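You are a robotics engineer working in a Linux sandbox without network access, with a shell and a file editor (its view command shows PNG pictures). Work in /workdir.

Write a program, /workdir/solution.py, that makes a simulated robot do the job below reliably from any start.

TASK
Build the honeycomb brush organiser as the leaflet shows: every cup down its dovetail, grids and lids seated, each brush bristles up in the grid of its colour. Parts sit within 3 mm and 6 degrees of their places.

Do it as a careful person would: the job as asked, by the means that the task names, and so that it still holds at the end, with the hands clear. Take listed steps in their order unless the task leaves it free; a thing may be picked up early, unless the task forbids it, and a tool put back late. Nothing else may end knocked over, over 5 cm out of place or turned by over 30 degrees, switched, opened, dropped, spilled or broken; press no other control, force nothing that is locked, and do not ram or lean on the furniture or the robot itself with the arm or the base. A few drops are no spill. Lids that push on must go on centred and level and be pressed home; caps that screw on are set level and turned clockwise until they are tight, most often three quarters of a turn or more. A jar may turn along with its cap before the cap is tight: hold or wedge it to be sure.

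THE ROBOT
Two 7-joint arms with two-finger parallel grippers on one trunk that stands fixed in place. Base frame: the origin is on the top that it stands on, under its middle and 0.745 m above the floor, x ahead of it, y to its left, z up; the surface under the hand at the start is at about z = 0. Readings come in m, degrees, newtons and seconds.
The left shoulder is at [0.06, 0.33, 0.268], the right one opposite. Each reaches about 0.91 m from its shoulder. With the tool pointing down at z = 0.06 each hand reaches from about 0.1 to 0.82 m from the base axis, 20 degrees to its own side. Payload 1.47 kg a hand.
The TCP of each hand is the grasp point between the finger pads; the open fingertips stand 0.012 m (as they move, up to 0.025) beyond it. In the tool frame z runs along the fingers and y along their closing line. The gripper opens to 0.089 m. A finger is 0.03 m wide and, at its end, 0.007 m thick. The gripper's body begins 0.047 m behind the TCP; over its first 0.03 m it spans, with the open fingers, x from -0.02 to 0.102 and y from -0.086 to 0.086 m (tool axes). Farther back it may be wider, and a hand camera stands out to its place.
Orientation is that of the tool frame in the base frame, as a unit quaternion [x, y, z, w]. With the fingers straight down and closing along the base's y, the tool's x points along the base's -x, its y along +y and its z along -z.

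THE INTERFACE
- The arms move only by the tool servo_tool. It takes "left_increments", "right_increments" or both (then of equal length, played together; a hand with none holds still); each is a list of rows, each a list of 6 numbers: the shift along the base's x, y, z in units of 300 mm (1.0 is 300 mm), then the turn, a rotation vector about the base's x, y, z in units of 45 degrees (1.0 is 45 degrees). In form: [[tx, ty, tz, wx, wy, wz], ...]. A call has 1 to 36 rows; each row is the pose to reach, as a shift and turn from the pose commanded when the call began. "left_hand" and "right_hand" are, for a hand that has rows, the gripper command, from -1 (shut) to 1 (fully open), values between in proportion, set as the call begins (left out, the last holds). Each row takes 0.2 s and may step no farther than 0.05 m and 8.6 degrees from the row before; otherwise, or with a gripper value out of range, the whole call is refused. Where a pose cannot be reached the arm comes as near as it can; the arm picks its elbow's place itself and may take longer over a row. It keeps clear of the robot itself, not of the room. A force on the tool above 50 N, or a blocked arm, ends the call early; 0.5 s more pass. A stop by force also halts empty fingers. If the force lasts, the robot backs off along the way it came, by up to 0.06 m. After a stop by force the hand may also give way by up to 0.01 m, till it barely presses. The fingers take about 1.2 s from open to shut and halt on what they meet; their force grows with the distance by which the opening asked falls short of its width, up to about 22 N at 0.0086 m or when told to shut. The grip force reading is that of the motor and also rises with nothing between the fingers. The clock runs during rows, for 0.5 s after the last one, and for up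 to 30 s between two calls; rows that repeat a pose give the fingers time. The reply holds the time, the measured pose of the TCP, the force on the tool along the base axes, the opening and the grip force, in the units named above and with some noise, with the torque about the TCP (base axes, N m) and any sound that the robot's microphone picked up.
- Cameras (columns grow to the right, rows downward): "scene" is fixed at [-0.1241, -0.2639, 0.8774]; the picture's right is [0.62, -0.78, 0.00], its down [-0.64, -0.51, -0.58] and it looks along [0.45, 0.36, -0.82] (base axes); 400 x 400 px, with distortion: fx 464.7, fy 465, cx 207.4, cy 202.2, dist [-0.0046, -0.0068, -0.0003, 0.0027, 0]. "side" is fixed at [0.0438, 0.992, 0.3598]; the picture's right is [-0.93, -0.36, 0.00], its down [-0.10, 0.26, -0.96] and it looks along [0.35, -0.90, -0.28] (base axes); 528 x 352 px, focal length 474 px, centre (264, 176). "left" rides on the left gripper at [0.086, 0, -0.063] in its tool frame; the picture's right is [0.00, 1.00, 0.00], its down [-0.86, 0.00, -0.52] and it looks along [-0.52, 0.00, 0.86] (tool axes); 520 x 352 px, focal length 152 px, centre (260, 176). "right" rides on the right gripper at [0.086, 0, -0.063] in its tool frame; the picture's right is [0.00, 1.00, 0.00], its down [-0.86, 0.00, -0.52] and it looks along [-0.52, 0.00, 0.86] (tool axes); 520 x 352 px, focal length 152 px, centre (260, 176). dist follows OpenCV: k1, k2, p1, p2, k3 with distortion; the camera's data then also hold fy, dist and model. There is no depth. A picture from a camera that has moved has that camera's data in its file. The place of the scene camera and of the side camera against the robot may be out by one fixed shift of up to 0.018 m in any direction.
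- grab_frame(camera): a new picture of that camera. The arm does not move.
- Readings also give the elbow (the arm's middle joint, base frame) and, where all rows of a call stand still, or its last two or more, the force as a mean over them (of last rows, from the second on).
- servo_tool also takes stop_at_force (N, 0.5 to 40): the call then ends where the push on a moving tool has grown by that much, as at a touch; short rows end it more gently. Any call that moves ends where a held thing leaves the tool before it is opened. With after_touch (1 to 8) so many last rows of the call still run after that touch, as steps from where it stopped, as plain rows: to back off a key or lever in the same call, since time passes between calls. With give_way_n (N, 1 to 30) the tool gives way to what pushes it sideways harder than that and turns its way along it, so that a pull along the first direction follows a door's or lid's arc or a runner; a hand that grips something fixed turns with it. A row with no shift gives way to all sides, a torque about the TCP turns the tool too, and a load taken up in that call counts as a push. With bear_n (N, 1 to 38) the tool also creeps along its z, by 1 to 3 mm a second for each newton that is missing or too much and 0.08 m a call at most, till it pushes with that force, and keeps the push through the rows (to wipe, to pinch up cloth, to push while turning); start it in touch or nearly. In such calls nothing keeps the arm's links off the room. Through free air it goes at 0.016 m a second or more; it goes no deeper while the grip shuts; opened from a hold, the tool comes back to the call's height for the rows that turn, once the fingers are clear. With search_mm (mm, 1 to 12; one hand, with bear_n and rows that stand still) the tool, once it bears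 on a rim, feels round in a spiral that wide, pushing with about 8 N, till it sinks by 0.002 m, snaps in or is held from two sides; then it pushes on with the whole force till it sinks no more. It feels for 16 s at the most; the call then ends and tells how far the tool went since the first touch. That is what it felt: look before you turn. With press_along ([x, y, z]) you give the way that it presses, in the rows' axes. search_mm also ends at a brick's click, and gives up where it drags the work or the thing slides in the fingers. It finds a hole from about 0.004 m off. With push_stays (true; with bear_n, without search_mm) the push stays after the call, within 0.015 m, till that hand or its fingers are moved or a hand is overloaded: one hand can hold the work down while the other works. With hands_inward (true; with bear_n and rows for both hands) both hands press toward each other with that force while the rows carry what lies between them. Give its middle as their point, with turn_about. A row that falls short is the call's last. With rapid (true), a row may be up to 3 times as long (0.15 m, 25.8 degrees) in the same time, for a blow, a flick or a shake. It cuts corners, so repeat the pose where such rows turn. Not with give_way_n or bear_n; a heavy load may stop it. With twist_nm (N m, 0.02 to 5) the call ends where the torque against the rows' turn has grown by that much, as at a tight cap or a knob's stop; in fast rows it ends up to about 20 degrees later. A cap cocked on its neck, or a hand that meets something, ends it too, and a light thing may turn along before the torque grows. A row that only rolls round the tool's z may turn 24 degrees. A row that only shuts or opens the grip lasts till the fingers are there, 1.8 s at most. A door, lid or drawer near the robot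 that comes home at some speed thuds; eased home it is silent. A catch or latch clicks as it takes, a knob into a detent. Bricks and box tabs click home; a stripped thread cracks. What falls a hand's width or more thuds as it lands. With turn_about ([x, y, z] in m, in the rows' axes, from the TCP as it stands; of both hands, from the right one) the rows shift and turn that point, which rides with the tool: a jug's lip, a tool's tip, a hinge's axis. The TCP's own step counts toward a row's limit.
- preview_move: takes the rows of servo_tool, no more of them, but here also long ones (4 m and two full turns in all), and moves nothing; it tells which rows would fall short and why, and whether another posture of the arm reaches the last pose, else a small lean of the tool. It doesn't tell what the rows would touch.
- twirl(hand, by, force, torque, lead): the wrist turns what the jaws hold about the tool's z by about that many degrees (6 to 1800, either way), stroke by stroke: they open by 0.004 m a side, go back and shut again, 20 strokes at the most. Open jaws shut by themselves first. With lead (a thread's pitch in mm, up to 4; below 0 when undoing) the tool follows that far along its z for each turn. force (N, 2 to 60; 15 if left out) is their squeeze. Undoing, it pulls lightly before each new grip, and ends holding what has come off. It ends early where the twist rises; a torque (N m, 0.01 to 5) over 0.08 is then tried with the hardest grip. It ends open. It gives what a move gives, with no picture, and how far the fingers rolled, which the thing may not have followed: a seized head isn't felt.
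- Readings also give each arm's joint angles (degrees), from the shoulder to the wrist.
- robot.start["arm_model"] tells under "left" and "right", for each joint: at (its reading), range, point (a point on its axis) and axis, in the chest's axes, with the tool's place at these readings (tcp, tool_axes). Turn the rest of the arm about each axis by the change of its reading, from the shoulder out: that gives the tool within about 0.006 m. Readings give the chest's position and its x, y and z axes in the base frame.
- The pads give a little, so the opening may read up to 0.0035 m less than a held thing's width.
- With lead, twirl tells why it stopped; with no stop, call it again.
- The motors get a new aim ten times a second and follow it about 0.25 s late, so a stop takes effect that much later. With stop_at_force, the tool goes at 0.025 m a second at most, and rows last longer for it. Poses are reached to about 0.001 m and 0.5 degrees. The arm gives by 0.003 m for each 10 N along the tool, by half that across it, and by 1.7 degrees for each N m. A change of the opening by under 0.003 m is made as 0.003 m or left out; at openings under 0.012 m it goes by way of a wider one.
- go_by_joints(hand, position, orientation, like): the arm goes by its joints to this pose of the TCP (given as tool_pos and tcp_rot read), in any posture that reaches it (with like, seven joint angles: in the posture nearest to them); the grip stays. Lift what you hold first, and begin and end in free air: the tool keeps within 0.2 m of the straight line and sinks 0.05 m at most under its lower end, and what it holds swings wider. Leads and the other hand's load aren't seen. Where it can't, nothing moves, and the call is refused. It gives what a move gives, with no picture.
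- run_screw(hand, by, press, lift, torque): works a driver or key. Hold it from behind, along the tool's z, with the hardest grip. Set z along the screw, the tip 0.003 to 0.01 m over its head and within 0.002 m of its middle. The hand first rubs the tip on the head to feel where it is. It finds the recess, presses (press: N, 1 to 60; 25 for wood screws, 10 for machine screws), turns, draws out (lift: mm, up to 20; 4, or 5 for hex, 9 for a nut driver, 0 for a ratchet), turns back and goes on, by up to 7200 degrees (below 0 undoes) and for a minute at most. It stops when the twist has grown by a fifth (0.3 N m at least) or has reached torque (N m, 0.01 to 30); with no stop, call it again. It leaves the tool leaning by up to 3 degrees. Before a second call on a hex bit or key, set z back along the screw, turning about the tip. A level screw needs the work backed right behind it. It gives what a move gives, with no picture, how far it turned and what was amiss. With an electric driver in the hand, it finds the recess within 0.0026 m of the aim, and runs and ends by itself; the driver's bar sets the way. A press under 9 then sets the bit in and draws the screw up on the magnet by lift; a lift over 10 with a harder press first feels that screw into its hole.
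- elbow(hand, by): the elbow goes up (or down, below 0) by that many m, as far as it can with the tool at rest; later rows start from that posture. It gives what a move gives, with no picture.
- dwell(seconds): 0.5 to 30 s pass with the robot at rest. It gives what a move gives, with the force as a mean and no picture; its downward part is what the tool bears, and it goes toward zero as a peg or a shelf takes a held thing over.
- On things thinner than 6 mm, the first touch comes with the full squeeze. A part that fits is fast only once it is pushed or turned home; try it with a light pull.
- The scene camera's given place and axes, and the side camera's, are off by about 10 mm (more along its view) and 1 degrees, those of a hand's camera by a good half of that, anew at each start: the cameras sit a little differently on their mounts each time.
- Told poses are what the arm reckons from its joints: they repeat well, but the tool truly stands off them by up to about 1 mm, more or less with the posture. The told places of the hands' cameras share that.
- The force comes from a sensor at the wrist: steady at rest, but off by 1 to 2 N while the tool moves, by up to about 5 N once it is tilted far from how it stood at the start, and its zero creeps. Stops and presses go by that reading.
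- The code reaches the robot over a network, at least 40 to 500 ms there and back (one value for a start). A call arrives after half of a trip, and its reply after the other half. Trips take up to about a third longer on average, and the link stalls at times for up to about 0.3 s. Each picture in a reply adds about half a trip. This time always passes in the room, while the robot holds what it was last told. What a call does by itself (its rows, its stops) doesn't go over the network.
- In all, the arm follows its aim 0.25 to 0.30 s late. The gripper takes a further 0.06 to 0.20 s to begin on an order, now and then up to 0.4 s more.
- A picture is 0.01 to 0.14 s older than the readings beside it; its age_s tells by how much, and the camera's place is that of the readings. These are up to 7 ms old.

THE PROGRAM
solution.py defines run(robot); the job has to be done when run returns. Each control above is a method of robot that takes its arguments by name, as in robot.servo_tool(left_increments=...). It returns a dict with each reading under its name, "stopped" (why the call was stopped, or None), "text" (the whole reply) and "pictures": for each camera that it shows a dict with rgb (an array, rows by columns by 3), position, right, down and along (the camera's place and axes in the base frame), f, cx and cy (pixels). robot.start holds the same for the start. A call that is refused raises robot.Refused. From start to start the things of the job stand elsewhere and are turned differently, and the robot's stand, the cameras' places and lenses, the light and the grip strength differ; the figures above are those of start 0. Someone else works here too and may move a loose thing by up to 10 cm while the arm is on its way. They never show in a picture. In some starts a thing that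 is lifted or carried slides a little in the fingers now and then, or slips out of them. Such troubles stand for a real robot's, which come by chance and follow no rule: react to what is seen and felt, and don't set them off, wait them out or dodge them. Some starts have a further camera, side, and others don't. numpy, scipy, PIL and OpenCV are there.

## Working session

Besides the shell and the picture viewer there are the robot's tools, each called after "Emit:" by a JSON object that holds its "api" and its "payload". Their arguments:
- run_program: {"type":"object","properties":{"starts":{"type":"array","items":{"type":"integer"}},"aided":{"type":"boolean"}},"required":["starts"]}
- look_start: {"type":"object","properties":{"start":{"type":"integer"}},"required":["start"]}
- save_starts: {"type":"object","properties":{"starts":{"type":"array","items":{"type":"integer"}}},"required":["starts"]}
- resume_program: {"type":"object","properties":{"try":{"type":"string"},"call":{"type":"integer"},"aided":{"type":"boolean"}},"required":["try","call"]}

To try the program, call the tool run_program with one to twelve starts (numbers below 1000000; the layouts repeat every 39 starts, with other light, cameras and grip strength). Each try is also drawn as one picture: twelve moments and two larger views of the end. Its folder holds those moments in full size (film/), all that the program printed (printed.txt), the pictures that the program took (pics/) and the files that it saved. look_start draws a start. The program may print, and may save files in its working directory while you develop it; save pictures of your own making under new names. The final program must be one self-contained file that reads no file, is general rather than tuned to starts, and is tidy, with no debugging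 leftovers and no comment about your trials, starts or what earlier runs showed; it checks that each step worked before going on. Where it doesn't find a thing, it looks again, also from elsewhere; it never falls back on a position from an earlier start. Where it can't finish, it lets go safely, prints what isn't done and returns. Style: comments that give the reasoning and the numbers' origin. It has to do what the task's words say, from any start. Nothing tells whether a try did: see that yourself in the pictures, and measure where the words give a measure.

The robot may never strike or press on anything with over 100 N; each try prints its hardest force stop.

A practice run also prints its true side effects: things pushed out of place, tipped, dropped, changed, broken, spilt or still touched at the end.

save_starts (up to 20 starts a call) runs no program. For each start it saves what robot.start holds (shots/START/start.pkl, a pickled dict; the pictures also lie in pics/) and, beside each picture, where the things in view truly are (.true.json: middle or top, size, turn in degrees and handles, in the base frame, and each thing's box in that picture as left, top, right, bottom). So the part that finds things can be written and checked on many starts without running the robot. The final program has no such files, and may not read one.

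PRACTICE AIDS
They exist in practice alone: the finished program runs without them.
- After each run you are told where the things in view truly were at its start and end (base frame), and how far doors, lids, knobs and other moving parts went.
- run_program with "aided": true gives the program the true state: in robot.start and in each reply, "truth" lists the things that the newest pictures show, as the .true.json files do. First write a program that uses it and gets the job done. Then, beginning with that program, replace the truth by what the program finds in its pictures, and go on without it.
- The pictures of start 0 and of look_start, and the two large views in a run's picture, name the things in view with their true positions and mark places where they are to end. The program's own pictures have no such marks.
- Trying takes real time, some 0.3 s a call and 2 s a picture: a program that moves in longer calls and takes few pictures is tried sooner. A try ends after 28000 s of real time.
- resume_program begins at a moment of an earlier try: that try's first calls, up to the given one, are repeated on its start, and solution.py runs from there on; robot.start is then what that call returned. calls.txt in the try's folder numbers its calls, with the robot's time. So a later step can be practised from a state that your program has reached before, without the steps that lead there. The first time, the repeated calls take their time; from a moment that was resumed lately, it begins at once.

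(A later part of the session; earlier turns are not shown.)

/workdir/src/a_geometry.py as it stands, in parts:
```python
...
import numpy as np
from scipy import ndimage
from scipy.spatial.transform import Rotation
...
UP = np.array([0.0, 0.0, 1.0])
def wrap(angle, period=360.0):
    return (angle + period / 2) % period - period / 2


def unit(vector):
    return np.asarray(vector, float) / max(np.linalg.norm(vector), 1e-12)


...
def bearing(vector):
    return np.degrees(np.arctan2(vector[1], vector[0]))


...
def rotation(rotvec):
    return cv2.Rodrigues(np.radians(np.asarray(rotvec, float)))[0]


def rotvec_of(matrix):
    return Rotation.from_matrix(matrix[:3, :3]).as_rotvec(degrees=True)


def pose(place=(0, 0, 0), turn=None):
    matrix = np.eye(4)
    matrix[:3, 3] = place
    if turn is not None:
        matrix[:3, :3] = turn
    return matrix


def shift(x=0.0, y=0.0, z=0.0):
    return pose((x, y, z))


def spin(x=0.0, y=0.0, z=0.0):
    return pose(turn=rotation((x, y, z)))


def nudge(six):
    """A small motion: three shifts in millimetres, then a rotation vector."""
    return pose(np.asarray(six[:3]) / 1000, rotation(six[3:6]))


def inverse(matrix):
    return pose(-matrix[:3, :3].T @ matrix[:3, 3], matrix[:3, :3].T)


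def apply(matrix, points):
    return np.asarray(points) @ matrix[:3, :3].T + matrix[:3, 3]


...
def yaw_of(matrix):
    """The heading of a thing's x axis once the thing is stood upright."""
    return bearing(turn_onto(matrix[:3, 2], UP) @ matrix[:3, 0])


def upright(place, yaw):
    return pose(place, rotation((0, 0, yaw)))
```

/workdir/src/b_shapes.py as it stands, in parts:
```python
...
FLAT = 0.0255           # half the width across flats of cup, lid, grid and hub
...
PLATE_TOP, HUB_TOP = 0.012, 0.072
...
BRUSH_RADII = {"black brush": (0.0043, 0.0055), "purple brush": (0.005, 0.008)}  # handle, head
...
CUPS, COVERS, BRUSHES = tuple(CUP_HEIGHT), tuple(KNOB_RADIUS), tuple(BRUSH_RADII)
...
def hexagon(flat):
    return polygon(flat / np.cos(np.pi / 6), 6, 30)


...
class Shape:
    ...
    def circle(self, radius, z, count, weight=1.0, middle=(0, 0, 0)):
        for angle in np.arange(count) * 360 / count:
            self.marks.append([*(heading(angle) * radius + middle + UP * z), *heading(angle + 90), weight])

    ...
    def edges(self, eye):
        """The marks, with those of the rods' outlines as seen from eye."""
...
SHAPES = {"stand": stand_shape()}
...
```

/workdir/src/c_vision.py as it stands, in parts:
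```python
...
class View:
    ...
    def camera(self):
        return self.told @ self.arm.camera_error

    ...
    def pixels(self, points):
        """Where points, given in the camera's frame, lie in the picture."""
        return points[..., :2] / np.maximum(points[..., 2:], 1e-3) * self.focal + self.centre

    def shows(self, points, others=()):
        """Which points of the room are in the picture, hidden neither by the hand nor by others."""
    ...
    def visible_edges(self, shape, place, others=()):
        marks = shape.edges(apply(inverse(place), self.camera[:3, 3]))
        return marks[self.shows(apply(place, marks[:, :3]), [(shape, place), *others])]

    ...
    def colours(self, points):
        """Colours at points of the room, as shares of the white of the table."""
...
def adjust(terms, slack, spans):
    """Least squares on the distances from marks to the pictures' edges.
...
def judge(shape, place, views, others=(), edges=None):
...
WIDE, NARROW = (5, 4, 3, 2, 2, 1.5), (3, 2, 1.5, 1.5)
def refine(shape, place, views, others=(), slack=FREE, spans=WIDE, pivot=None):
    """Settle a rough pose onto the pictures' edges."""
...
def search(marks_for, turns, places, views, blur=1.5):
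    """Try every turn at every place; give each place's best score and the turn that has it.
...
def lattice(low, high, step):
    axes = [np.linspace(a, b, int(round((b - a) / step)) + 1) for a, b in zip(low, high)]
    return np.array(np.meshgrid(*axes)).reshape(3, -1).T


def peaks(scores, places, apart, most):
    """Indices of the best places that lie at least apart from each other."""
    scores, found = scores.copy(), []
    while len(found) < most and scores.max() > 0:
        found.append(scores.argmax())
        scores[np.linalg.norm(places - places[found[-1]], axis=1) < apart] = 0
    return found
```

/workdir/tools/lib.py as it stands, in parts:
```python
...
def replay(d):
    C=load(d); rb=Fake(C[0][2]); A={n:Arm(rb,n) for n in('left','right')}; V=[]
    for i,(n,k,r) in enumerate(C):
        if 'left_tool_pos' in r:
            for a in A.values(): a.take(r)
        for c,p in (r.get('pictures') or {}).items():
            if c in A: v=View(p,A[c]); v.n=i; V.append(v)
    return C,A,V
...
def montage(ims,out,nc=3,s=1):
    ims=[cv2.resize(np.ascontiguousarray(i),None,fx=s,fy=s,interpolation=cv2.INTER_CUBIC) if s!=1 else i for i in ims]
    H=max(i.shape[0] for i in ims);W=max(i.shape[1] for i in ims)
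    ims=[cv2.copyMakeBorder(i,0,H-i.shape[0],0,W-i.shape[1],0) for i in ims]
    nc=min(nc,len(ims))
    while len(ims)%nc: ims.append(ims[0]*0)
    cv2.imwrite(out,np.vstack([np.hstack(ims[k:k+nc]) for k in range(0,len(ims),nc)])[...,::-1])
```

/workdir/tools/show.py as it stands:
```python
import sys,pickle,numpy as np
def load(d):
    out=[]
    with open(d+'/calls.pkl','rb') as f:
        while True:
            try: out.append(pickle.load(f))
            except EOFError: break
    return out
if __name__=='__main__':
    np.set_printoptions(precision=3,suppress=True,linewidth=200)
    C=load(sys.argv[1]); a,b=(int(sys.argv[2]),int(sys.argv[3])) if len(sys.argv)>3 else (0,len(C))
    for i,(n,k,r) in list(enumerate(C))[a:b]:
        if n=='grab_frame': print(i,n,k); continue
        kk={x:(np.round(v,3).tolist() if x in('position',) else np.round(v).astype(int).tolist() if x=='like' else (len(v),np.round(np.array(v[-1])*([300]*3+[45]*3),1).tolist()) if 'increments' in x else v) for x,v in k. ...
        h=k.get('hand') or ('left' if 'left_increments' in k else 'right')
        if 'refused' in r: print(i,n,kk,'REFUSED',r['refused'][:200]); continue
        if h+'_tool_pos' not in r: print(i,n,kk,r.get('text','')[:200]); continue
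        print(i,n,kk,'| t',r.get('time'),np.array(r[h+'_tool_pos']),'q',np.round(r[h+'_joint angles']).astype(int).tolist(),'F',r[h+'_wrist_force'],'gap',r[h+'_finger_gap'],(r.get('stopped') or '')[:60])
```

Emit:
{"api": "run_program", "payload": {"starts": [2], "aided": true}}

```text
start 2: the program ran to its end; ended at 131 s after 155 calls; force stops 0; side effects: none; picture: runs/011_start2/film.png
truly, at the start (base frame, m): honeycomb stand middle [0.28, 0.212, 0.036], turned 173.0 degrees; tall hexagon cup middle [0.294, 0.383, 0.054], turned -64.0 degrees; black brush grid middle [0.4, 0.007, 0.022], turned 156.0 degrees; black eye brush middle [0.365, -0.066, 0.088], turned -90.0 degrees; black eye brush middle [0.408, -0.111, 0.088], turned -90.0 degrees; black eye brush middle [0.365, -0.156, 0.088], turned -90.0 degrees; tall hexagon cup middle [0.398, 0.371, 0.054], turned -147.0 degrees; purple brush grid middle [0.301, -0.006, 0.022], turned 0.0 degrees; purple cheek brush middle [0.408, -0.066, 0.088], turned -90.0 degrees; purple cheek brush middle [0.365, -0.111, 0.088], turned -90.0 degrees; purple cheek brush middle [0.408, -0.156, 0.088], turned -90.0 degrees; medium hexagon cup middle [0.273, 0.464, 0.043], turned 3.0 degrees; hexagon lid middle [0.219, 0.015, 0.022], turned 4.0 degrees; medium hexagon cup middle [0.409, 0.504, 0.043], turned -36.0 degrees; hexagon lid middle [0.25, -0.075, 0.022], turned -90.0 degrees; low hexagon cup middle [0.282, 0.581, 0.032], turned -81.0 degrees
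truly, at the end (base frame, m): honeycomb stand middle [0.28, 0.212, 0.036], turned 173.0 degrees; tall hexagon cup middle [0.294, 0.383, 0.054], turned -64.0 degrees; black brush grid middle [0.4, 0.007, 0.022], turned 156.0 degrees; black eye brush middle [0.365, -0.066, 0.088], turned -90.0 degrees; black eye brush middle [0.408, -0.111, 0.088], turned -90.0 degrees; black eye brush middle [0.365, -0.156, 0.088], turned -90.0 degrees; tall hexagon cup middle [0.398, 0.371, 0.054], turned -147.0 degrees; purple brush grid middle [0.301, -0.006, 0.022], turned 0.0 degrees; purple cheek brush middle [0.408, -0.066, 0.088], turned -90.0 degrees; purple cheek brush middle [0.365, -0.111, 0.088], turned -90.0 degrees; purple cheek brush middle [0.408, -0.156, 0.088], turned -90.0 degrees; medium hexagon cup middle [0.273, 0.464, 0.043], turned 3.0 degrees; hexagon lid middle [0.219, 0.015, 0.022], turned 4.0 degrees; medium hexagon cup middle [0.409, 0.504, 0.043], turned -36.0 degrees; hexagon lid middle [0.25, -0.075, 0.022], turned -90.0 degrees; low hexagon cup middle [0.282, 0.581, 0.032], turned -81.0 degrees
0 100 noik
70 0 150 noik
70 0 -150 noik
70 0 -100 noik
70 0 -50 noik
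-70 0 0 noik
-70 0 50 noik
-70 0 100 noik
-70 0 150 noik
-70 0 -150 noik
-70 0 -100 noik
-70 0 -50 noik
0 1 50 [-2, -11, 23, 124, -175, -66, -136] ["0.13 e robot's body", "0.15 e robot's body", "0.12 e robot's body"]
0 1 100 [-4, -11, 25, 124, -175, -66, -87] ["0.14 e robot's body", "0.14 e robot's body", "0.15 e robot's body"]
0 1 150 [-6, -11, 26, 124, -175, -66, -37] ["0.15 e robot's body", "0.15 e robot's body", "0.15 e robot's body"]
0 1 -150 [-2, -11, 24, 124, -175, -66, 24] ["0.14 e robot's body", "0.17 e robot's body", "0.17 e robot's body"]
0 1 -100 [-4, -11, 25, 124, -175, -66, 74] ["0.14 e robot's body", "0.14 e robot's body", "0.13 e robot's body"]
0 1 -50 [-7, -11, 27, 124, -174, -66, 123] ["0.15 e robot's body", "0.15 e robot's body", "0.14 e robot's body"]
35 1 0 [-16, -12, 34, 124, -172, -67, 170] ["0.14 e robot's body", "0.14 e robot's body", "0.14 e robot's body"]
35 1 50 [-13, -12, 33, 124, -173, -66, -139] ["0.13 e robot's body", "0.15 e robot's body", "0.13 e robot's body"]
35 1 100 [-17, -13, 35, 124, -172, -66, -90] ["0.14 e robot's body", "0.14 e robot's body", "0.16 e robot's body"]
35 1 150 [-18, -13, 37, 124, -172, -66, -41] ["0.15 e robot's body", "0.15 e robot's body", "0.14 e robot's body"]
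35 1 -150 [-19, -13, 37, 124, -172, -66, 19] ["0.14 e robot's body", "0.17 e robot's body", "0.18 e robot's body"]
35 1 -100 [-17, -13, 36, 124, -172, -66, 70] ["0.14 e robot's body", "0.14 e robot's body", "0.14 e robot's body"]
35 1 -50 [-17, -13, 36, 124, -172, -66, 120] ["0.15 e robot's body", "0.15 e robot's body", "0.15 e robot's body"]
   REFUSED go_by_joints it found no way there; nothing moved
-35 1 0 refused [  66.  -13.  -35.  124.  172.  -66. -170.]
-35 1 50 [66, -13, -34, 124, 172, -66, -120] ["0.12 e robot's body", "0.11 e robot's body", "0.12 e robot's body"]
-35 1 100 [62, -12, -32, 124, 173, -66, -71] ["0.14 e robot's body", "0.14 e robot's body", "0.15 e robot's body"]
-35 1 150 [64, -12, -33, 124, 173, -66, -20] ["0.15 e robot's body", "0.13 e robot's body", "0.15 e robot's body"]
-35 1 -150 [63, -12, -32, 124, 173, -66, 39] ["0.14 e robot's body", "0.15 e robot's body", "0.14 e robot's body"]
-35 1 -100 [60, -12, -30, 124, 174, -66, 88] ["0.14 e robot's body", "0.13 e robot's body", "0.15 e robot's body"]
-35 1 -50 [62, -12, -31, 124, 173, -66, 139] ["0.11 e robot's body", "0.11 e robot's body", "0.11 e robot's body"]
calls 154 sim 130.6 real 114 cpu 1
```

```bash
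cd /workdir && grep -v REFUSED runs/011_start2/printed.txt | cut -c1-220 | head -40
```

```text
0 0 0 [24, -42, 1, 149, 0, 73, 0] ['0.15  the shoulder)', "0.12 e robot's body", "0.12 e robot's body"]
0 0 50 [24, -42, 1, 149, 1, 73, 49] ['0.15  the shoulder)', '0.11  the shoulder)', "0.12 e robot's body"]
0 0 100 [25, -42, 0, 149, 0, 73, 100] ['0.15  the shoulder)', "0.14 e robot's body", "0.13 e robot's body"]
0 0 150 [22, -42, 2, 149, 2, 73, 149] ["0.19 e robot's body", "0.15 e robot's body", "0.15 e robot's body"]
0 0 -150 [25, -42, 0, 149, 0, 73, -150] ['0.15  the shoulder)', "0.14 e robot's body", "0.14 e robot's body"]
0 0 -100 [25, -42, 0, 149, 0, 73, -100] ['0.15  the shoulder)', "0.15 e robot's body", "0.14 e robot's body"]
0 0 -50 [25, -42, 0, 149, 0, 73, -50] ['0.15  the shoulder)', '0.11  the shoulder)', "0.12 e robot's body"]
35 0 0 [-20, -52, 33, 147, 26, 81, -27] ['0.15  the shoulder)', "0.12 e robot's body", "0.13 e robot's body"]
35 0 50 [-22, -53, 35, 147, 27, 82, 22] ['0.15  the shoulder)', '0.11  the shoulder)', "0.13 e robot's body"]
35 0 100 [-21, -53, 34, 147, 27, 81, 72] ['0.15  the shoulder)', "0.14 e robot's body", "0.13 e robot's body"]
35 0 150 [-22, -53, 35, 147, 27, 82, 121] ['0.18  the shoulder)', '0.14  the shoulder)', "0.14 e robot's body"]
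35 0 -100 [-25, -55, 36, 147, 29, 83, -131] ['0.15  the shoulder)', "0.14 e robot's body", "0.13 e robot's body"]
35 0 -50 [-23, -54, 35, 147, 28, 82, -79] ['0.15  the shoulder)', '0.11  the shoulder)', "0.11 e robot's body"]
-35 0 0 [68, -51, -32, 147, -25, 80, 26] ['0.15  the shoulder)', "0.12 e robot's body", "0.12 e robot's body"]
-35 0 50 [71, -52, -34, 147, -27, 81, 78] ['0.15  the shoulder)', '0.11  the shoulder)', "0.12 e robot's body"]
-35 0 100 [67, -50, -32, 147, -24, 80, 125] ['0.15  the shoulder)', "0.14 e robot's body", "0.13 e robot's body"]
-35 0 -150 [71, -52, -34, 147, -27, 81, -122] ['0.15  the shoulder)', "0.14 e robot's body", "0.14 e robot's body"]
-35 0 -100 [70, -52, -34, 147, -26, 81, -73] ['0.15  the shoulder)', "0.14 e robot's body", "0.13 e robot's body"]
-35 0 -50 [69, -52, -33, 147, -26, 80, -23] ['0.15  the shoulder)', '0.11  the shoulder)', "0.11 e robot's body"]
70 0 0 noik
70 0 50 noik
70 0 100 noik
70 0 150 noik
70 0 -150 noik
70 0 -100 noik
70 0 -50 noik
-70 0 0 noik
-70 0 50 noik
-70 0 100 noik
-70 0 150 noik
-70 0 -150 noik
-70 0 -100 noik
-70 0 -50 noik
0 1 50 [-2, -11, 23, 124, -175, -66, -136] ["0.13 e robot's body", "0.15 e robot's body", "0.12 e robot's body"]
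0 1 100 [-4, -11, 25, 124, -175, -66, -87] ["0.14 e robot's body", "0.14 e robot's body", "0.15 e robot's body"]
0 1 150 [-6, -11, 26, 124, -175, -66, -37] ["0.15 e robot's body", "0.15 e robot's body", "0.15 e robot's body"]
0 1 -150 [-2, -11, 24, 124, -175, -66, 24] ["0.14 e robot's body", "0.17 e robot's body", "0.17 e robot's body"]
0 1 -100 [-4, -11, 25, 124, -175, -66, 74] ["0.14 e robot's body", "0.14 e robot's body", "0.13 e robot's body"]
0 1 -50 [-7, -11, 27, 124, -174, -66, 123] ["0.15 e robot's body", "0.15 e robot's body", "0.14 e robot's body"]
35 1 0 [-16, -12, 34, 124, -172, -67, 170] ["0.14 e robot's body", "0.14 e robot's body", "0.14 e robot's body"]
```

```bash
cd /workdir && cat >> tools/lib.py <<'EOF'
def truth(start):
    return start['truth']
def draw(v,items,s=2,others=()):
    im=cv2.resize(v.rgb,None,fx=s,fy=s,interpolation=cv2.INTER_CUBIC)
    for k,(shape,T) in enumerate(items):
        m=v.visible_edges(shape,T,[o for o in items if o[1] is not T]+list(others))
        px=(v.pixels(apply(inverse(v.camera)@T,m[:,:3]))+.5)*s-.5
        for p in px: cv2.circle(im,(int(p[0]*16),int(p[1]*16)),12,((255,0,0),(0,200,255),(255,255,0),(0,255,0))[k%4],-1,cv2.LINE_AA,4)
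    return im
EOF
cat > /tmp/t.py <<'EOF'
from lib import *
import time
STAND=SHAPES['stand']
def find_stand(view,low,high):
    top=STAND.marks[STAND.marks[:,2]>HUB_TOP-1e-4]
    places=lattice((*low,0),(*high,0),0.003)
    places=places[np.linalg.norm(places[:,:2]-view.camera[:2,3],axis=1)<0.22]
    if not len(places): return []
    turns=[rotation((0,0,y)) for y in range(0,60,10)]
    sc,b=search(lambda v,t:top,turns,places,[view],1.0)
    out=[]
    for k in peaks(sc,places,.02,3):
        f=refine(STAND,pose(places[k],turns[b[k]]),[view],slack=(8,8,8,1,1,8)); f=refine(STAND,f.pose,[view],slack=(8,8,8,1,1,8),spans=NARROW)
        out.append((sc[k],f))
    return out
for s in (0,4,9,22):
    C,A,V=replay(f'runs/006_start{s}')
    S=[t for t in C[0][2]['truth'] if 'stand' in t['name']][0]; print(s,S['centre'])
    for v in V:
        if v.n>5 and v.n<16 or v.n==0: continue
        t=time.time(); r=find_stand(v,(.12,-.05),(.5,.45))
        print('  ',v.n,v.arm.name,round(time.time()-t,2),' | '.join('%.2f %.2f %3d %s'%(c,f.support,f.seen,np.round((f.pose[:3,3]-np.array(S['centre'])*[1,1,0])*1000).astype(int)) for c,f in r))
EOF
./py /tmp/t.py
```

```text
0 [0.273, 0.141, 0.036]
   3 left 0.18 0.47 0.88  96 [ 2 -4 -9] | 0.34 0.38  48 [ -16 -115   -2] | 0.33 0.33 101 [  67 -171    2]
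   5 left 0.15 0.43 0.89  86 [ 1 -3 -8] | 0.35 0.42  79 [  95 -108   -2] | 0.30 0.34  90 [  32 -157   -1]
   17 left 0.16 0.40 0.35  69 [  31 -169   -2] | 0.36 0.79  91 [-2 -2 -7] | 0.35 0.34  77 [  93 -115   -1]
   19 left 0.16 0.49 0.80  98 [-5  3 -5] | 0.31 0.32  99 [ -15 -189    2] | 0.31 0.22  50 [  48 -150    2]
   21 left 0.14 0.42 0.87  95 [ 3  4 -7] | 0.30 0.32  53 [ 91 155  -3] | 0.29 0.29  62 [ -41 -116   -7]
   23 left 0.11 0.49 0.81 100 [ 6 -1 -5] | 0.35 0.30  96 [  12 -160    5] | 0.34 0.33  98 [  69 -121    2]
   26 right 0.04 0.27 0.25  96 [ 110 -193    1] | 0.27 0.15  41 [ -31 -186   -2] | 0.16 0.16  78 [  -3 -166   -3]
   28 right 0.05 0.41 0.34  71 [  78 -183    2] | 0.25 0.26  85 [ -66 -172   -9] | 0.18 0.24  27 [  47 -116   -1]
   30 right 0.08 0.28 0.42 100 [-4 -2 -1] | 0.27 0.29  92 [ 114 -162    9] | 0.26 0.26  74 [ -28 -156    2]
   32 right 0.12 0.34 0.33  76 [  82 -146    5] | 0.32 0.62  77 [-6 -1 -3] | 0.24 0.19  79 [  59 -109    4]
   34 right 0.16 0.47 0.76  98 [-4 -4  1] | 0.34 0.30  49 [ -38 -113   -1] | 0.29 0.29  95 [ 114 -124    5]
   36 right 0.16 0.35 0.69  94 [ 3 -6 -1] | 0.27 0.27  66 [-74 186   3] | 0.24 0.23  90 [ 70 105   5]
   38 right 0.17 0.45 0.73  99 [ 4  2 -3] | 0.39 0.32  99 [  54 -140    3] | 0.30 0.30  38 [ 111 -100   -2]
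   40 right 0.16 0.46 0.73  96 [-1  4 -2] | 0.38 0.31  68 [  93 -105   -3] | 0.33 0.30  64 [  36 -155    0]
   42 right 0.11 0.41 0.68  97 [-4 -1 -4] | 0.38 0.30  92 [  62 -115    2] | 0.36 0.27  95 [   3 -155    6]
4 [0.201, 0.187, 0.036]
   3 left 0.11 0.33 0.33  96 [ 141 -181  -11] | 0.27 0.36  93 [  89 -216    0] | 0.26 0.35  92 [191 -36   0]
   5 left 0.12 0.43 0.88  95 [ 7  1 -4] | 0.34 0.31  85 [ 110 -171   -9] | 0.32 0.32  79 [155 -17   5]
   17 left 0.11 0.37 0.37  93 [140 -25  -7] | 0.33 0.81  90 [ -2 -10  -5] | 0.27 0.34  43 [  93 -162    5]
   19 left 0.15 0.50 0.80  99 [-9  0  2] | 0.28 0.30 100 [ -21 -112   -1] | 0.23 0.23  99 [-25  93   0]
   21 left 0.11 0.45 0.88  94 [-2  9 -2] | 0.33 0.35 100 [138 -27  -6] | 0.30 0.28  49 [ -33 -119    4]
   23 left 0.08 0.45 0.40  74 [111 -28   0] | 0.44 0.84  97 [9 3 2] | 0.35 0.35  98 [  73 -167   -4]
   26 right 0.04 0.14 0.22 101 [ 112 -230  -12] | 0.13 0.20  97 [ 186 -219    2] | 0.13 0.23 101 [ 148 -222   -3]
   28 right 0.05 0.30 0.29  78 [  86 -238    4] | 0.28 0.33  94 [ -38 -201   -4] | 0.24 0.30  53 [  96 -184   -5]
   30 right 0.08 0.35 0.36  91 [174 -78  -4] | 0.27 0.22  96 [ 118 -218   -4] | 0.24 0.40  76 [ 289 -152    3]
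   32 right 0.09 0.48 0.82  85 [-6 -7  1] | 0.38 0.34  71 [141 -67   0] | 0.25 0.25  87 [  88 -205    3]
   34 right 0.15 0.50 0.86  84 [-10  -5   3] | 0.30 0.32  44 [  58 -231   -4] | 0.24 0.25 102 [ 115 -180    5]
9 [0.211, 0.188, 0.036]
   3 left 0.13 0.35 0.32  50 [  46 -147    0] | 0.32 0.30  96 [ 167 -153    2] | 0.29 0.31  83 [  71 -217   -2]
   5 left 0.15 0.41 0.88  93 [  1  -4 -16] | 0.38 0.39  79 [ 134 -138   -4] | 0.31 0.40  98 [  42 -203    0]
   17 left 0.14 0.42 0.47  74 [ 119 -134   -6] | 0.37 0.38  64 [  27 -201   -6] | 0.36 0.31  97 [109 -18   6]
   19 left 0.17 0.39 0.83  97 [-11   3 -12] | 0.31 0.33  41 [  38 -177    5] | 0.24 0.25  97 [  16 -113    6]
   21 left 0.14 0.40 0.88  93 [  3   6 -15] | 0.34 0.29  99 [118 -30  -1] | 0.18 0.21  70 [ 13 128  -2]
   23 left 0.09 0.43 0.36  80 [ 92 -27  -5] | 0.42 0.37  90 [  99 -138   -6] | 0.37 0.36  67 [  11 -189    0]
   26 right 0.04 0.27 0.29  44 [  37 -233    4] | 0.24 0.27  98 [ 158 -231   -1] | 0.14 0.20  97 [ 198 -198    3]
   28 right 0.05 0.33 0.34  67 [ 131 -220   -1] | 0.24 0.27  85 [   6 -209   -6] | 0.18 0.21  87 [ -19 -122   -2]
   30 right 0.07 0.38 0.33  91 [164 -83  -1] | 0.28 0.28  92 [ 164 -197    7] | 0.23 0.28  95 [  37 -190   -6]
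   32 right 0.09 0.43 0.75  80 [ 5 -4 -1] | 0.36 0.26  72 [134 -61  -2] | 0.28 0.28  79 [ 133 -181    5]
   34 right 0.15 0.57 0.79  97 [ 3 -5 -2] | 0.29 0.31  63 [  30 -151    0] | 0.27 0.33  62 [  63 -224   -1]
22 [0.364, 0.211, 0.036]
   3 left 0.11 0.44 0.75  93 [ 3  2 -7] | 0.34 0.24  61 [ -97 -246   -2] | 0.34 0.39  58 [ -96 -180    4]
   5 left 0.14 0.39 0.30  77 [   0 -155   -1] | 0.37 0.27  86 [ -58 -164   -6] | 0.36 0.67  75 [ 4  1 -6]
   17 left 0.15 0.43 0.69  91 [ 2 -4 -6] | 0.38 0.28  68 [ -38 -160    0] | 0.38 0.28  72 [  20 -148    4]
   19 left 0.11 0.49 0.75  99 [-5 -3 -3] | 0.42 0.36  94 [ -20 -141    2] | 0.36 0.28  95 [  35 -135    3]
   21 left 0.12 0.45 0.81  94 [-3  5 -5] | 0.35 0.29  39 [ -33 -160    2] | 0.28 0.29  80 [ -98 -165    9]
   23 left 0.18 0.48 0.70  99 [ 6  5 -4] | 0.25 0.19  36 [  12 -146    0] | 0.23 0.35  88 [122 -51   5]
   26 right 0.04 0.33 0.28 102 [ -37 -260    3] | 0.31 0.43  63 [-106 -267    4] | 0.25 0.39  93 [  25 -243   -4]
   28 right 0.05 0.31 0.38  71 [ -66 -241   -5] | 0.30 0.34  61 [  -5 -234   -5] | 0.28 0.35  87 [-141 -246    2]
   30 right 0.08 0.31 0.30  96 [ -33 -219    2] | 0.29 0.35  88 [  26 -210   -1] | 0.27 0.31  99 [-104 -226   -7]
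   32 right 0.09 0.33 0.42  78 [  -8 -190   10] | 0.28 0.28  84 [ -66 -199    5] | 0.24 0.35  38 [-78 -11  -3]
   34 right 0.15 0.43 0.90  82 [ 5 -3 -6] | 0.30 0.41  47 [-106 -249   -4] | 0.29 0.40  81 [-106 -181    2]
   36 right 0.15 0.45 0.83  91 [ 0  6 -6] | 0.32 0.39  50 [  24 -149   -3] | 0.32 0.36  88 [ -35 -155   -1]
   38 right 0.12 0.45 0.84  97 [-8  2 -3] | 0.32 0.41  29 [ 29 103   3] | 0.30 0.34  94 [  29 -131    0]
   40 right 0.15 0.41 0.87  94 [-3 -7 -6] | 0.38 0.34  65 [ -44 -154   -1] | 0.32 0.43  67 [  15 -143    1]
   42 right 0.17 0.47 0.79  97 [ 8 -5 -4] | 0.37 0.38  99 [  -5 -139    5] | 0.35 0.35  72 [ -56 -147    4]
```

```bash
cd /workdir && sed -i 's/^from scipy import ndimage$/from scipy import ndimage, optimize/' src/a_geometry.py && cat > src/e_finding.py <<'EOF'


# ----------------------------------------------------------------------------
# Finding the stand, and on it the true place of a hand's camera.
# ----------------------------------------------------------------------------
STAND = SHAPES["stand"]
HUB_MARKS = STAND.marks[STAND.marks[:, 2] > HUB_TOP - 1e-4]
SIXTH_TURNS = [rotation((0, 0, yaw)) for yaw in range(0, 60, 10)]
FOUND = 0.55    # support of true fits lies above 0.65, that of false ones below 0.45


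def like_turn(place, model, period=60):
    """Of a symmetric thing's equal poses, the one turned most like the model."""
    turn = bearing(place[:3, :3].T @ model[:3, 0])
    return place @ spin(z=turn - wrap(turn, period))


def find_stand(views, middle, radius, others=(), slack=(8, 8, 8, 1, 1, 8)):
    """The stand within radius of middle, or None. By default it may seem sunk or aslant, as it
    does to a camera that is not yet calibrated."""
    places = lattice((-radius, -radius, 0), (radius, radius, 0), 0.0025) + (*middle[:2], 0)
    scores, turns = search(lambda view, turn: HUB_MARKS, SIXTH_TURNS, places, views, 1.0)
    fits = [refine(STAND, pose(places[k], SIXTH_TURNS[turns[k]]), views, others, slack, WIDE + NARROW)
            for k in peaks(scores, places, 0.015, 2 + int(radius / 0.02))]
    return max((fit for fit in fits if fit.support > FOUND and fit.seen > 30), key=lambda fit: fit.support, default=None)


def calibrate(arm, sightings, stand, stand_slack):
    """Find how the camera sits on its mount from (view, the stand's pose by that view alone).

    Gives the fit of the stand, which may shift and turn on the table by about stand_slack.
    """
    slack = np.array([6, 6, 6, 0.7, 0.7, 0.7, stand_slack, stand_slack, stand_slack])   # the mounts' stated scatter
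    corners = np.array([(*corner, z) for corner in hexagon(FLAT)[::2] for z in (PLATE_TOP, HUB_TOP)])
    seen = [apply(inverse(view.camera) @ like_turn(place, stand), corners) for view, place in sightings]
    views = [view for view, _ in sightings]

    def moved(x):
        return stand @ nudge((x[6], x[7], 0, 0, 0, x[8]))

    def misfit(x):
        gaps = [apply(view.told @ nudge(x), points) - apply(moved(x), corners) for view, points in zip(views, seen)]
        return np.concatenate([np.ravel(gaps) / 0.002, x / slack])

    # First make the single sightings agree, which brings the edges within reach; then fit the edges.
    rough = optimize.least_squares(misfit, np.zeros(9), loss="soft_l1").x
    for spans in (WIDE, NARROW):
        arm.camera_error = nudge(rough)
        terms = [(view, view.visible_edges(STAND, moved(rough)),
                  lambda x, told=view.told: inverse(told @ nudge(rough + x)) @ moved(rough + x)) for view in views]
        rough = rough + adjust(terms, slack, spans)
    arm.camera_error = nudge(rough)
    return judge(STAND, moved(rough), views)
EOF
cat >> tools/lib.py <<'EOF'
def survey(s,d=None,verbose=False):
    C,A,V=replay(d or f'runs/006_start{s}')
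    S=np.array([t for t in C[0][2]['truth'] if 'stand' in t['name']][0]['centre'])*[1,1,0]
    stand=None
    for a in A.values():
        sg=[]
        for v in V:
            if v.arm is a and np.linalg.norm((v.camera[:3,3]-S)[:2])<.2:
                f=find_stand([v],S,.02)
                if f: sg.append((v,f.pose))
        first=stand is None
        if first: stand=upright(np.mean([p[:3,3] for _,p in sg],0)*[1,1,0],yaw_of(sg[0][1]))
        f=calibrate(a,sg,stand,10 if first else .7)
        if verbose: print(s,a.name,len(sg),'sup %.2f'%f.support,(f.pose[:3,3]-S)*1000,a.camera_error[:3,3]*1000,rotvec_of(a.camera_error))
        if first: stand=f.pose
    return C,A,V,stand
NAMES={'tall':'tall','medium':'medium','low':'low','lid':'lid','black brush grid':'black grid','purple brush grid':'purple grid','black eye':'black brush','purple cheek':'purple brush','stand':'stand'}
def kind_of(t): return [v for k,v in NAMES.items() if k in t['name']][0]
EOF
./py - <<'EOF'
from lib import *
import time
for s in (0,4,9,22):
    t=time.time(); C,A,V,stand=survey(s,verbose=True); print(time.time()-t)
print(C[0][2]['truth'][:3])
EOF
```

```text
0 left 7 sup 0.81 [ 0.067 -0.212  0.   ] [ 3.161  3.389 -7.739] [ 0.585 -0.176  0.156]
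0 right 6 sup 0.68 [ 0.131 -0.282  0.   ] [-1.084  3.77   0.846] [-0.323  0.023  0.693]
0.7069942951202393
4 left 5 sup 0.83 [-0.016 -0.053  0.   ] [-2.104 -9.185 -8.115] [-0.602  0.096  0.509]
4 right 2 sup 0.83 [-0.114  0.008  0.   ] [1.956 7.488 4.612] [-0.617  0.368 -0.718]
0.42804527282714844
9 left 5 sup 0.83 [-0.298 -0.054  0.   ] [  0.593   2.558 -16.24 ] [-0.165  0.676 -0.014]
9 right 2 sup 0.77 [-0.308 -0.012  0.   ] [ 3.56  -1.206  0.091] [ 0.147  0.743 -0.163]
0.4022395610809326
22 left 7 sup 0.70 [ 0.722 -0.272  0.   ] [-1.672 -0.265 -6.929] [0.176 0.173 0.123]
22 right 5 sup 0.82 [-0.082 -0.558  0.   ] [ 3.735  0.145 -6.937] [0.474 0.109 0.118]
0.6312210559844971
[{'name': 'honeycomb stand', 'centre': [0.364, 0.211, 0.036], 'size': [0.18, 0.18, 0.072], 'yaw': 90.0, 'tilt': 0, 'foot_top_z': [0.0, 0.072]}, {'name': 'tall hexagon cup', 'centre': [0.345, 0.308, 0.034], 'size': [0.057, 0.059, 0.092], 'yaw': -162.0, 'tilt': 77, 'foot_top_z': [-0.016, 0.084]}, {'name': 'black brush grid', 'centre': [0.389, 0.017, 0.022], 'size': [0.051, 0.058, 0.027], 'yaw': -9.0, 'tilt': 0, 'foot_top_z': [0.008, 0.035]}]
```

```bash
cd /workdir && cat > /tmp/t.py <<'EOF'
from lib import *
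import collections
col=collections.defaultdict(list)
for s in (0,4,9,22):
    C,A,V,stand=survey(s); V=[v for v in V if v.n]
    items=[(STAND,stand)]; kinds=['stand']
    for t in C[0][2]['truth']:
        k=kind_of(t)
        if k=='stand' or t['tilt']>3: continue
        T=upright(np.array(t['centre'])*[1,1,0]+UP*t['foot_top_z'][0],t['yaw']+(180 if k in CUPS else 0))
        if k in CUPS: T=T@shift(-.003)
        items.append((SHAPES[k],T)); kinds.append(k)
    for i,(k,(sh,T)) in enumerate(zip(kinds,list(items))):
        if k=='stand': continue
        oth=items[:i]+items[i+1:]
        vs=[v for v in V if np.linalg.norm(v.camera[:3,3]-T[:3,3])<.36]
        f=refine(sh,T,vs,oth,spans=NARROW); d=inverse(T)@f.pose
        print(s,k,len(vs),'sup %.2f seen %d'%(f.support,f.seen),(d[:3,3]*1000).round(1),rotvec_of(d).round(1))
        for v in vs:
            groups={k:sh.paint}
            if k in BRUSHES:
                r,h=BRUSH_RADII[k]; e=unit(apply(inverse(f.pose),v.camera[:3,3])*[1,1,0])
                groups={k:np.array([e*r*1.01+UP*z for z in(.06,.075,.09,.1)]),'ferrule':np.array([e*r*1.01+UP*z for z in(.119,.124,.129)]),k+' head':np.array([e*h*1.01+UP*z for z in(.146,.15)])}
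            for g,P in groups.items():
                P=apply(f.pose,P); ok=v.shows(P,oth+[(sh,f.pose)])
                for c in v.colours(P[ok]): col[g].append([*c,s])
    for v in V:
        for g,P in (('board',[(.32,-.05,.008),(.33,-.12,.008),(.33,.53,.008),(.33,.44,.008)]),('table',[(.45,.12,0),(.16,-.1,0),(.46,.0,0),(.3,.72,0)])):
            P=np.array(P); ok=v.shows(P,items)&(np.linalg.norm(P-v.camera[:3,3],axis=1)<.4)
            for c in v.colours(P[ok]): col[g].append([*c,s])
    if s==0: montage([draw(v,items) for v in V if v.n in (5,9,28,30)],'v/a.png',2)
im=np.full((900,1800,3),255,np.uint8)
pal={'tall':(255,100,150),'medium':(200,160,0),'low':(0,160,0),'lid':(150,150,150),'black grid':(0,0,0),'purple grid':(140,0,255),'black brush':(60,60,90),'purple brush':(80,0,160),'ferrule':(255,90,0),'board':(120,70,0),'table':(0,200,255),'black brush head':(0,90,90),'purple brush head':(255,0,255)}
for j,(g,c) in enumerate(col.items()):
    c=np.array(c); l=np.log(c[:,:3]+.03); a,b,L=l[:,0]-l[:,1],l[:,2]-l[:,1],l.mean(1)
    print(g,len(c),'a',np.percentile(a,[10,50,90]).round(2),'b',np.percentile(b,[10,50,90]).round(2),'L',np.percentile(L,[10,50,90]).round(2))
    for x,y,z in zip(a,b,L):
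        cv2.circle(im,(int(400+x*600),int(450-y*600)),2,pal[g],-1); cv2.circle(im,(int(1300+x*600),int(150-z*300)),2,pal[g],-1)
    cv2.putText(im,g,(10,20+20*j),0,.6,pal[g],2)
cv2.imwrite('v/b.png',im[...,::-1])
EOF
./py /tmp/t.py | grep -v '^\(4\|22\) .*brush'
```

```text
0 black grid 11 sup 0.61 seen 398 [-0.2  0.8 -1.1] [ 0.2 -0.9 -0.2]
0 black brush 6 sup 0.63 seen 131 [ 1.4 -0.2  0.6] [-0.2 -0.3  0.2]
0 black brush 3 sup 0.67 seen 79 [ 0.7 -0.3  0.7] [-0.2  0.1  0.6]
0 black brush 3 sup 0.60 seen 52 [ 0.5 -0.1  0.5] [ 0.   0.4 -0. ]
0 purple grid 10 sup 0.56 seen 480 [0.4 0.  0.7] [ 0.2 -0.1 -0.7]
0 purple brush 4 sup 0.60 seen 83 [-0.4 -0.   0.7] [-0.3  0.4  2.6]
0 purple brush 3 sup 0.58 seen 91 [-0.3 -0.6  1.4] [-0.4  0.4  0.2]
0 purple brush 3 sup 0.57 seen 53 [0.2 0.8 1.2] [0.2 0.4 0.4]
0 medium 5 sup 0.79 seen 254 [0.2 0.  0.1] [ 0.3 -0.4 -0.6]
0 medium 4 sup 0.80 seen 210 [-1.1 -0.5 -0.1] [ 0.3  0.3 -0.5]
0 lid 7 sup 0.73 seen 165 [-0.4  0.6  0.4] [ 1.9  1.5 -0.2]
0 low 3 sup 0.75 seen 230 [ 0.5  0.4 -0.5] [-0.2 -0.4 -0. ]
4 tall 6 sup 0.70 seen 418 [-0.9 -0.1 -0.7] [ 0.  -0.  -0.6]
4 black grid 9 sup 0.76 seen 437 [-0.4 -0.7 -1.2] [ 0.6  0.1 -0.4]
4 purple grid 9 sup 0.70 seen 438 [-0.1 -0.1 -0.2] [ 0.  -0.1  0.1]
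4 lid 7 sup 0.79 seen 245 [-0.3  0.3 -0.2] [ 0.   0.3 -0.1]
4 medium 3 sup 0.81 seen 183 [ 0.6 -0.5 -0.6] [-0.  -0.2  0.9]
4 lid 7 sup 0.79 seen 225 [-0.1 -0.3 -0.8] [-0.5 -0.7  0.1]
4 low 4 sup 0.69 seen 280 [-0.4  0.6 -0.3] [ 0.2  0.  -0.1]
9 tall 5 sup 0.63 seen 349 [-0.4  1.3 -0.9] [ 0.4  0.1 -0.3]
9 black grid 6 sup 0.70 seen 225 [ 0.  -0.3 -1.3] [ 1.  -0.5  0.6]
9 black brush 6 sup 0.60 seen 168 [ 1.2 -0.7  1.3] [-0.  -0.1  0.6]
9 black brush 3 sup 0.64 seen 91 [ 0.7 -0.1  1.8] [ 0.2  0.1 -0.1]
9 black brush 3 sup 0.64 seen 90 [0.6 0.3 0.8] [ 0.5 -0.   0.4]
9 purple grid 9 sup 0.75 seen 432 [ 0.5  0.2 -0.6] [ 0.4 -0.7 -0.4]
9 purple brush 3 sup 0.58 seen 53 [ 2.6 -0.4  0.2] [-0.3 -1.5 -0.6]
9 purple brush 4 sup 0.60 seen 134 [ 1.9 -0.1  2.6] [ 0.2 -0.2  0.7]
9 purple brush 3 sup 0.64 seen 80 [ 2.3 -0.   1.7] [ 0.3 -0.7 -1.6]
9 medium 3 sup 0.82 seen 221 [-0.3  0.6 -0.4] [0.3 0.2 0.5]
9 medium 5 sup 0.74 seen 298 [-0.1  0.  -0.7] [ 0.  -0.3  0. ]
9 lid 7 sup 0.73 seen 234 [-0.1 -0.1 -0.5] [ 0.2 -0.7 -0.1]
9 low 3 sup 0.75 seen 192 [ 0.5  0.8 -0.1] [ 0.2 -0.7 -0.3]
22 black grid 10 sup 0.67 seen 438 [ 0.3 -0.3 -1.3] [0.5 0.8 0.5]
22 tall 10 sup 0.58 seen 460 [-0.   1.1 -0.5] [ 0.3 -0.1  0.1]
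22 purple grid 12 sup 0.67 seen 577 [ 0.  -0.1 -0.6] [0.3 0.6 0. ]
22 medium 4 sup 0.59 seen 303 [-0.8  0.3  0.8] [0.4 0.3 0.2]
22 lid 7 sup 0.76 seen 210 [-0.3  0.  -0.1] [-0.5  1.1 -0.1]
22 medium 6 sup 0.63 seen 261 [-0.2 -0.4  0.1] [-0.4 -0.1 -0.5]
22 lid 5 sup 0.88 seen 176 [ 0.1  0.4 -0.1] [ 0.2 -0.3 -0.2]
black grid 315 a [-0.01  0.01  0.04] b [0.01 0.05 0.08] L [-1.27 -0.95 -0.49]
black brush 146 a [0.09 0.14 0.21] b [-0.24 -0.15 -0.06] L [-1.73 -1.48 -0.82]
ferrule 236 a [0.21 0.29 0.35] b [-0.48 -0.38 -0.24] L [-0.95 -0.76 -0.54]
black brush head 82 a [0.08 0.1  0.15] b [-0.15 -0.1  -0.06] L [-1.33 -1.11 -0.81]
purple grid 378 a [0.2  0.27 0.31] b [0.38 0.5  0.56] L [-1.   -0.35 -0.25]
purple brush 135 a [0.22 0.29 0.35] b [0.09 0.27 0.42] L [-1.16 -1.   -0.71]
purple brush head 76 a [0.19 0.26 0.31] b [-0.15 -0.01  0.06] L [-0.93 -0.81 -0.6 ]
medium 372 a [0.07 0.12 0.16] b [-0.29 -0.23 -0.15] L [-1.26 -0.73 -0.27]
lid 330 a [-0.    0.    0.01] b [-0.    0.    0.01] L [-0.08  0.11  0.18]
low 165 a [-0.32 -0.2  -0.06] b [-0.27 -0.19 -0.09] L [-1.7  -0.97 -0.42]
board 96 a [0.07 0.13 0.15] b [-0.26 -0.22 -0.04] L [-0.98 -0.34 -0.09]
table 87 a [-0.01 -0.    0.01] b [-0.02  0.    0.01] L [-0.43  0.05  0.13]
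tall 202 a [0.18 0.29 0.42] b [-0.13 -0.02  0.01] L [-1.46 -0.67 -0.41]
```

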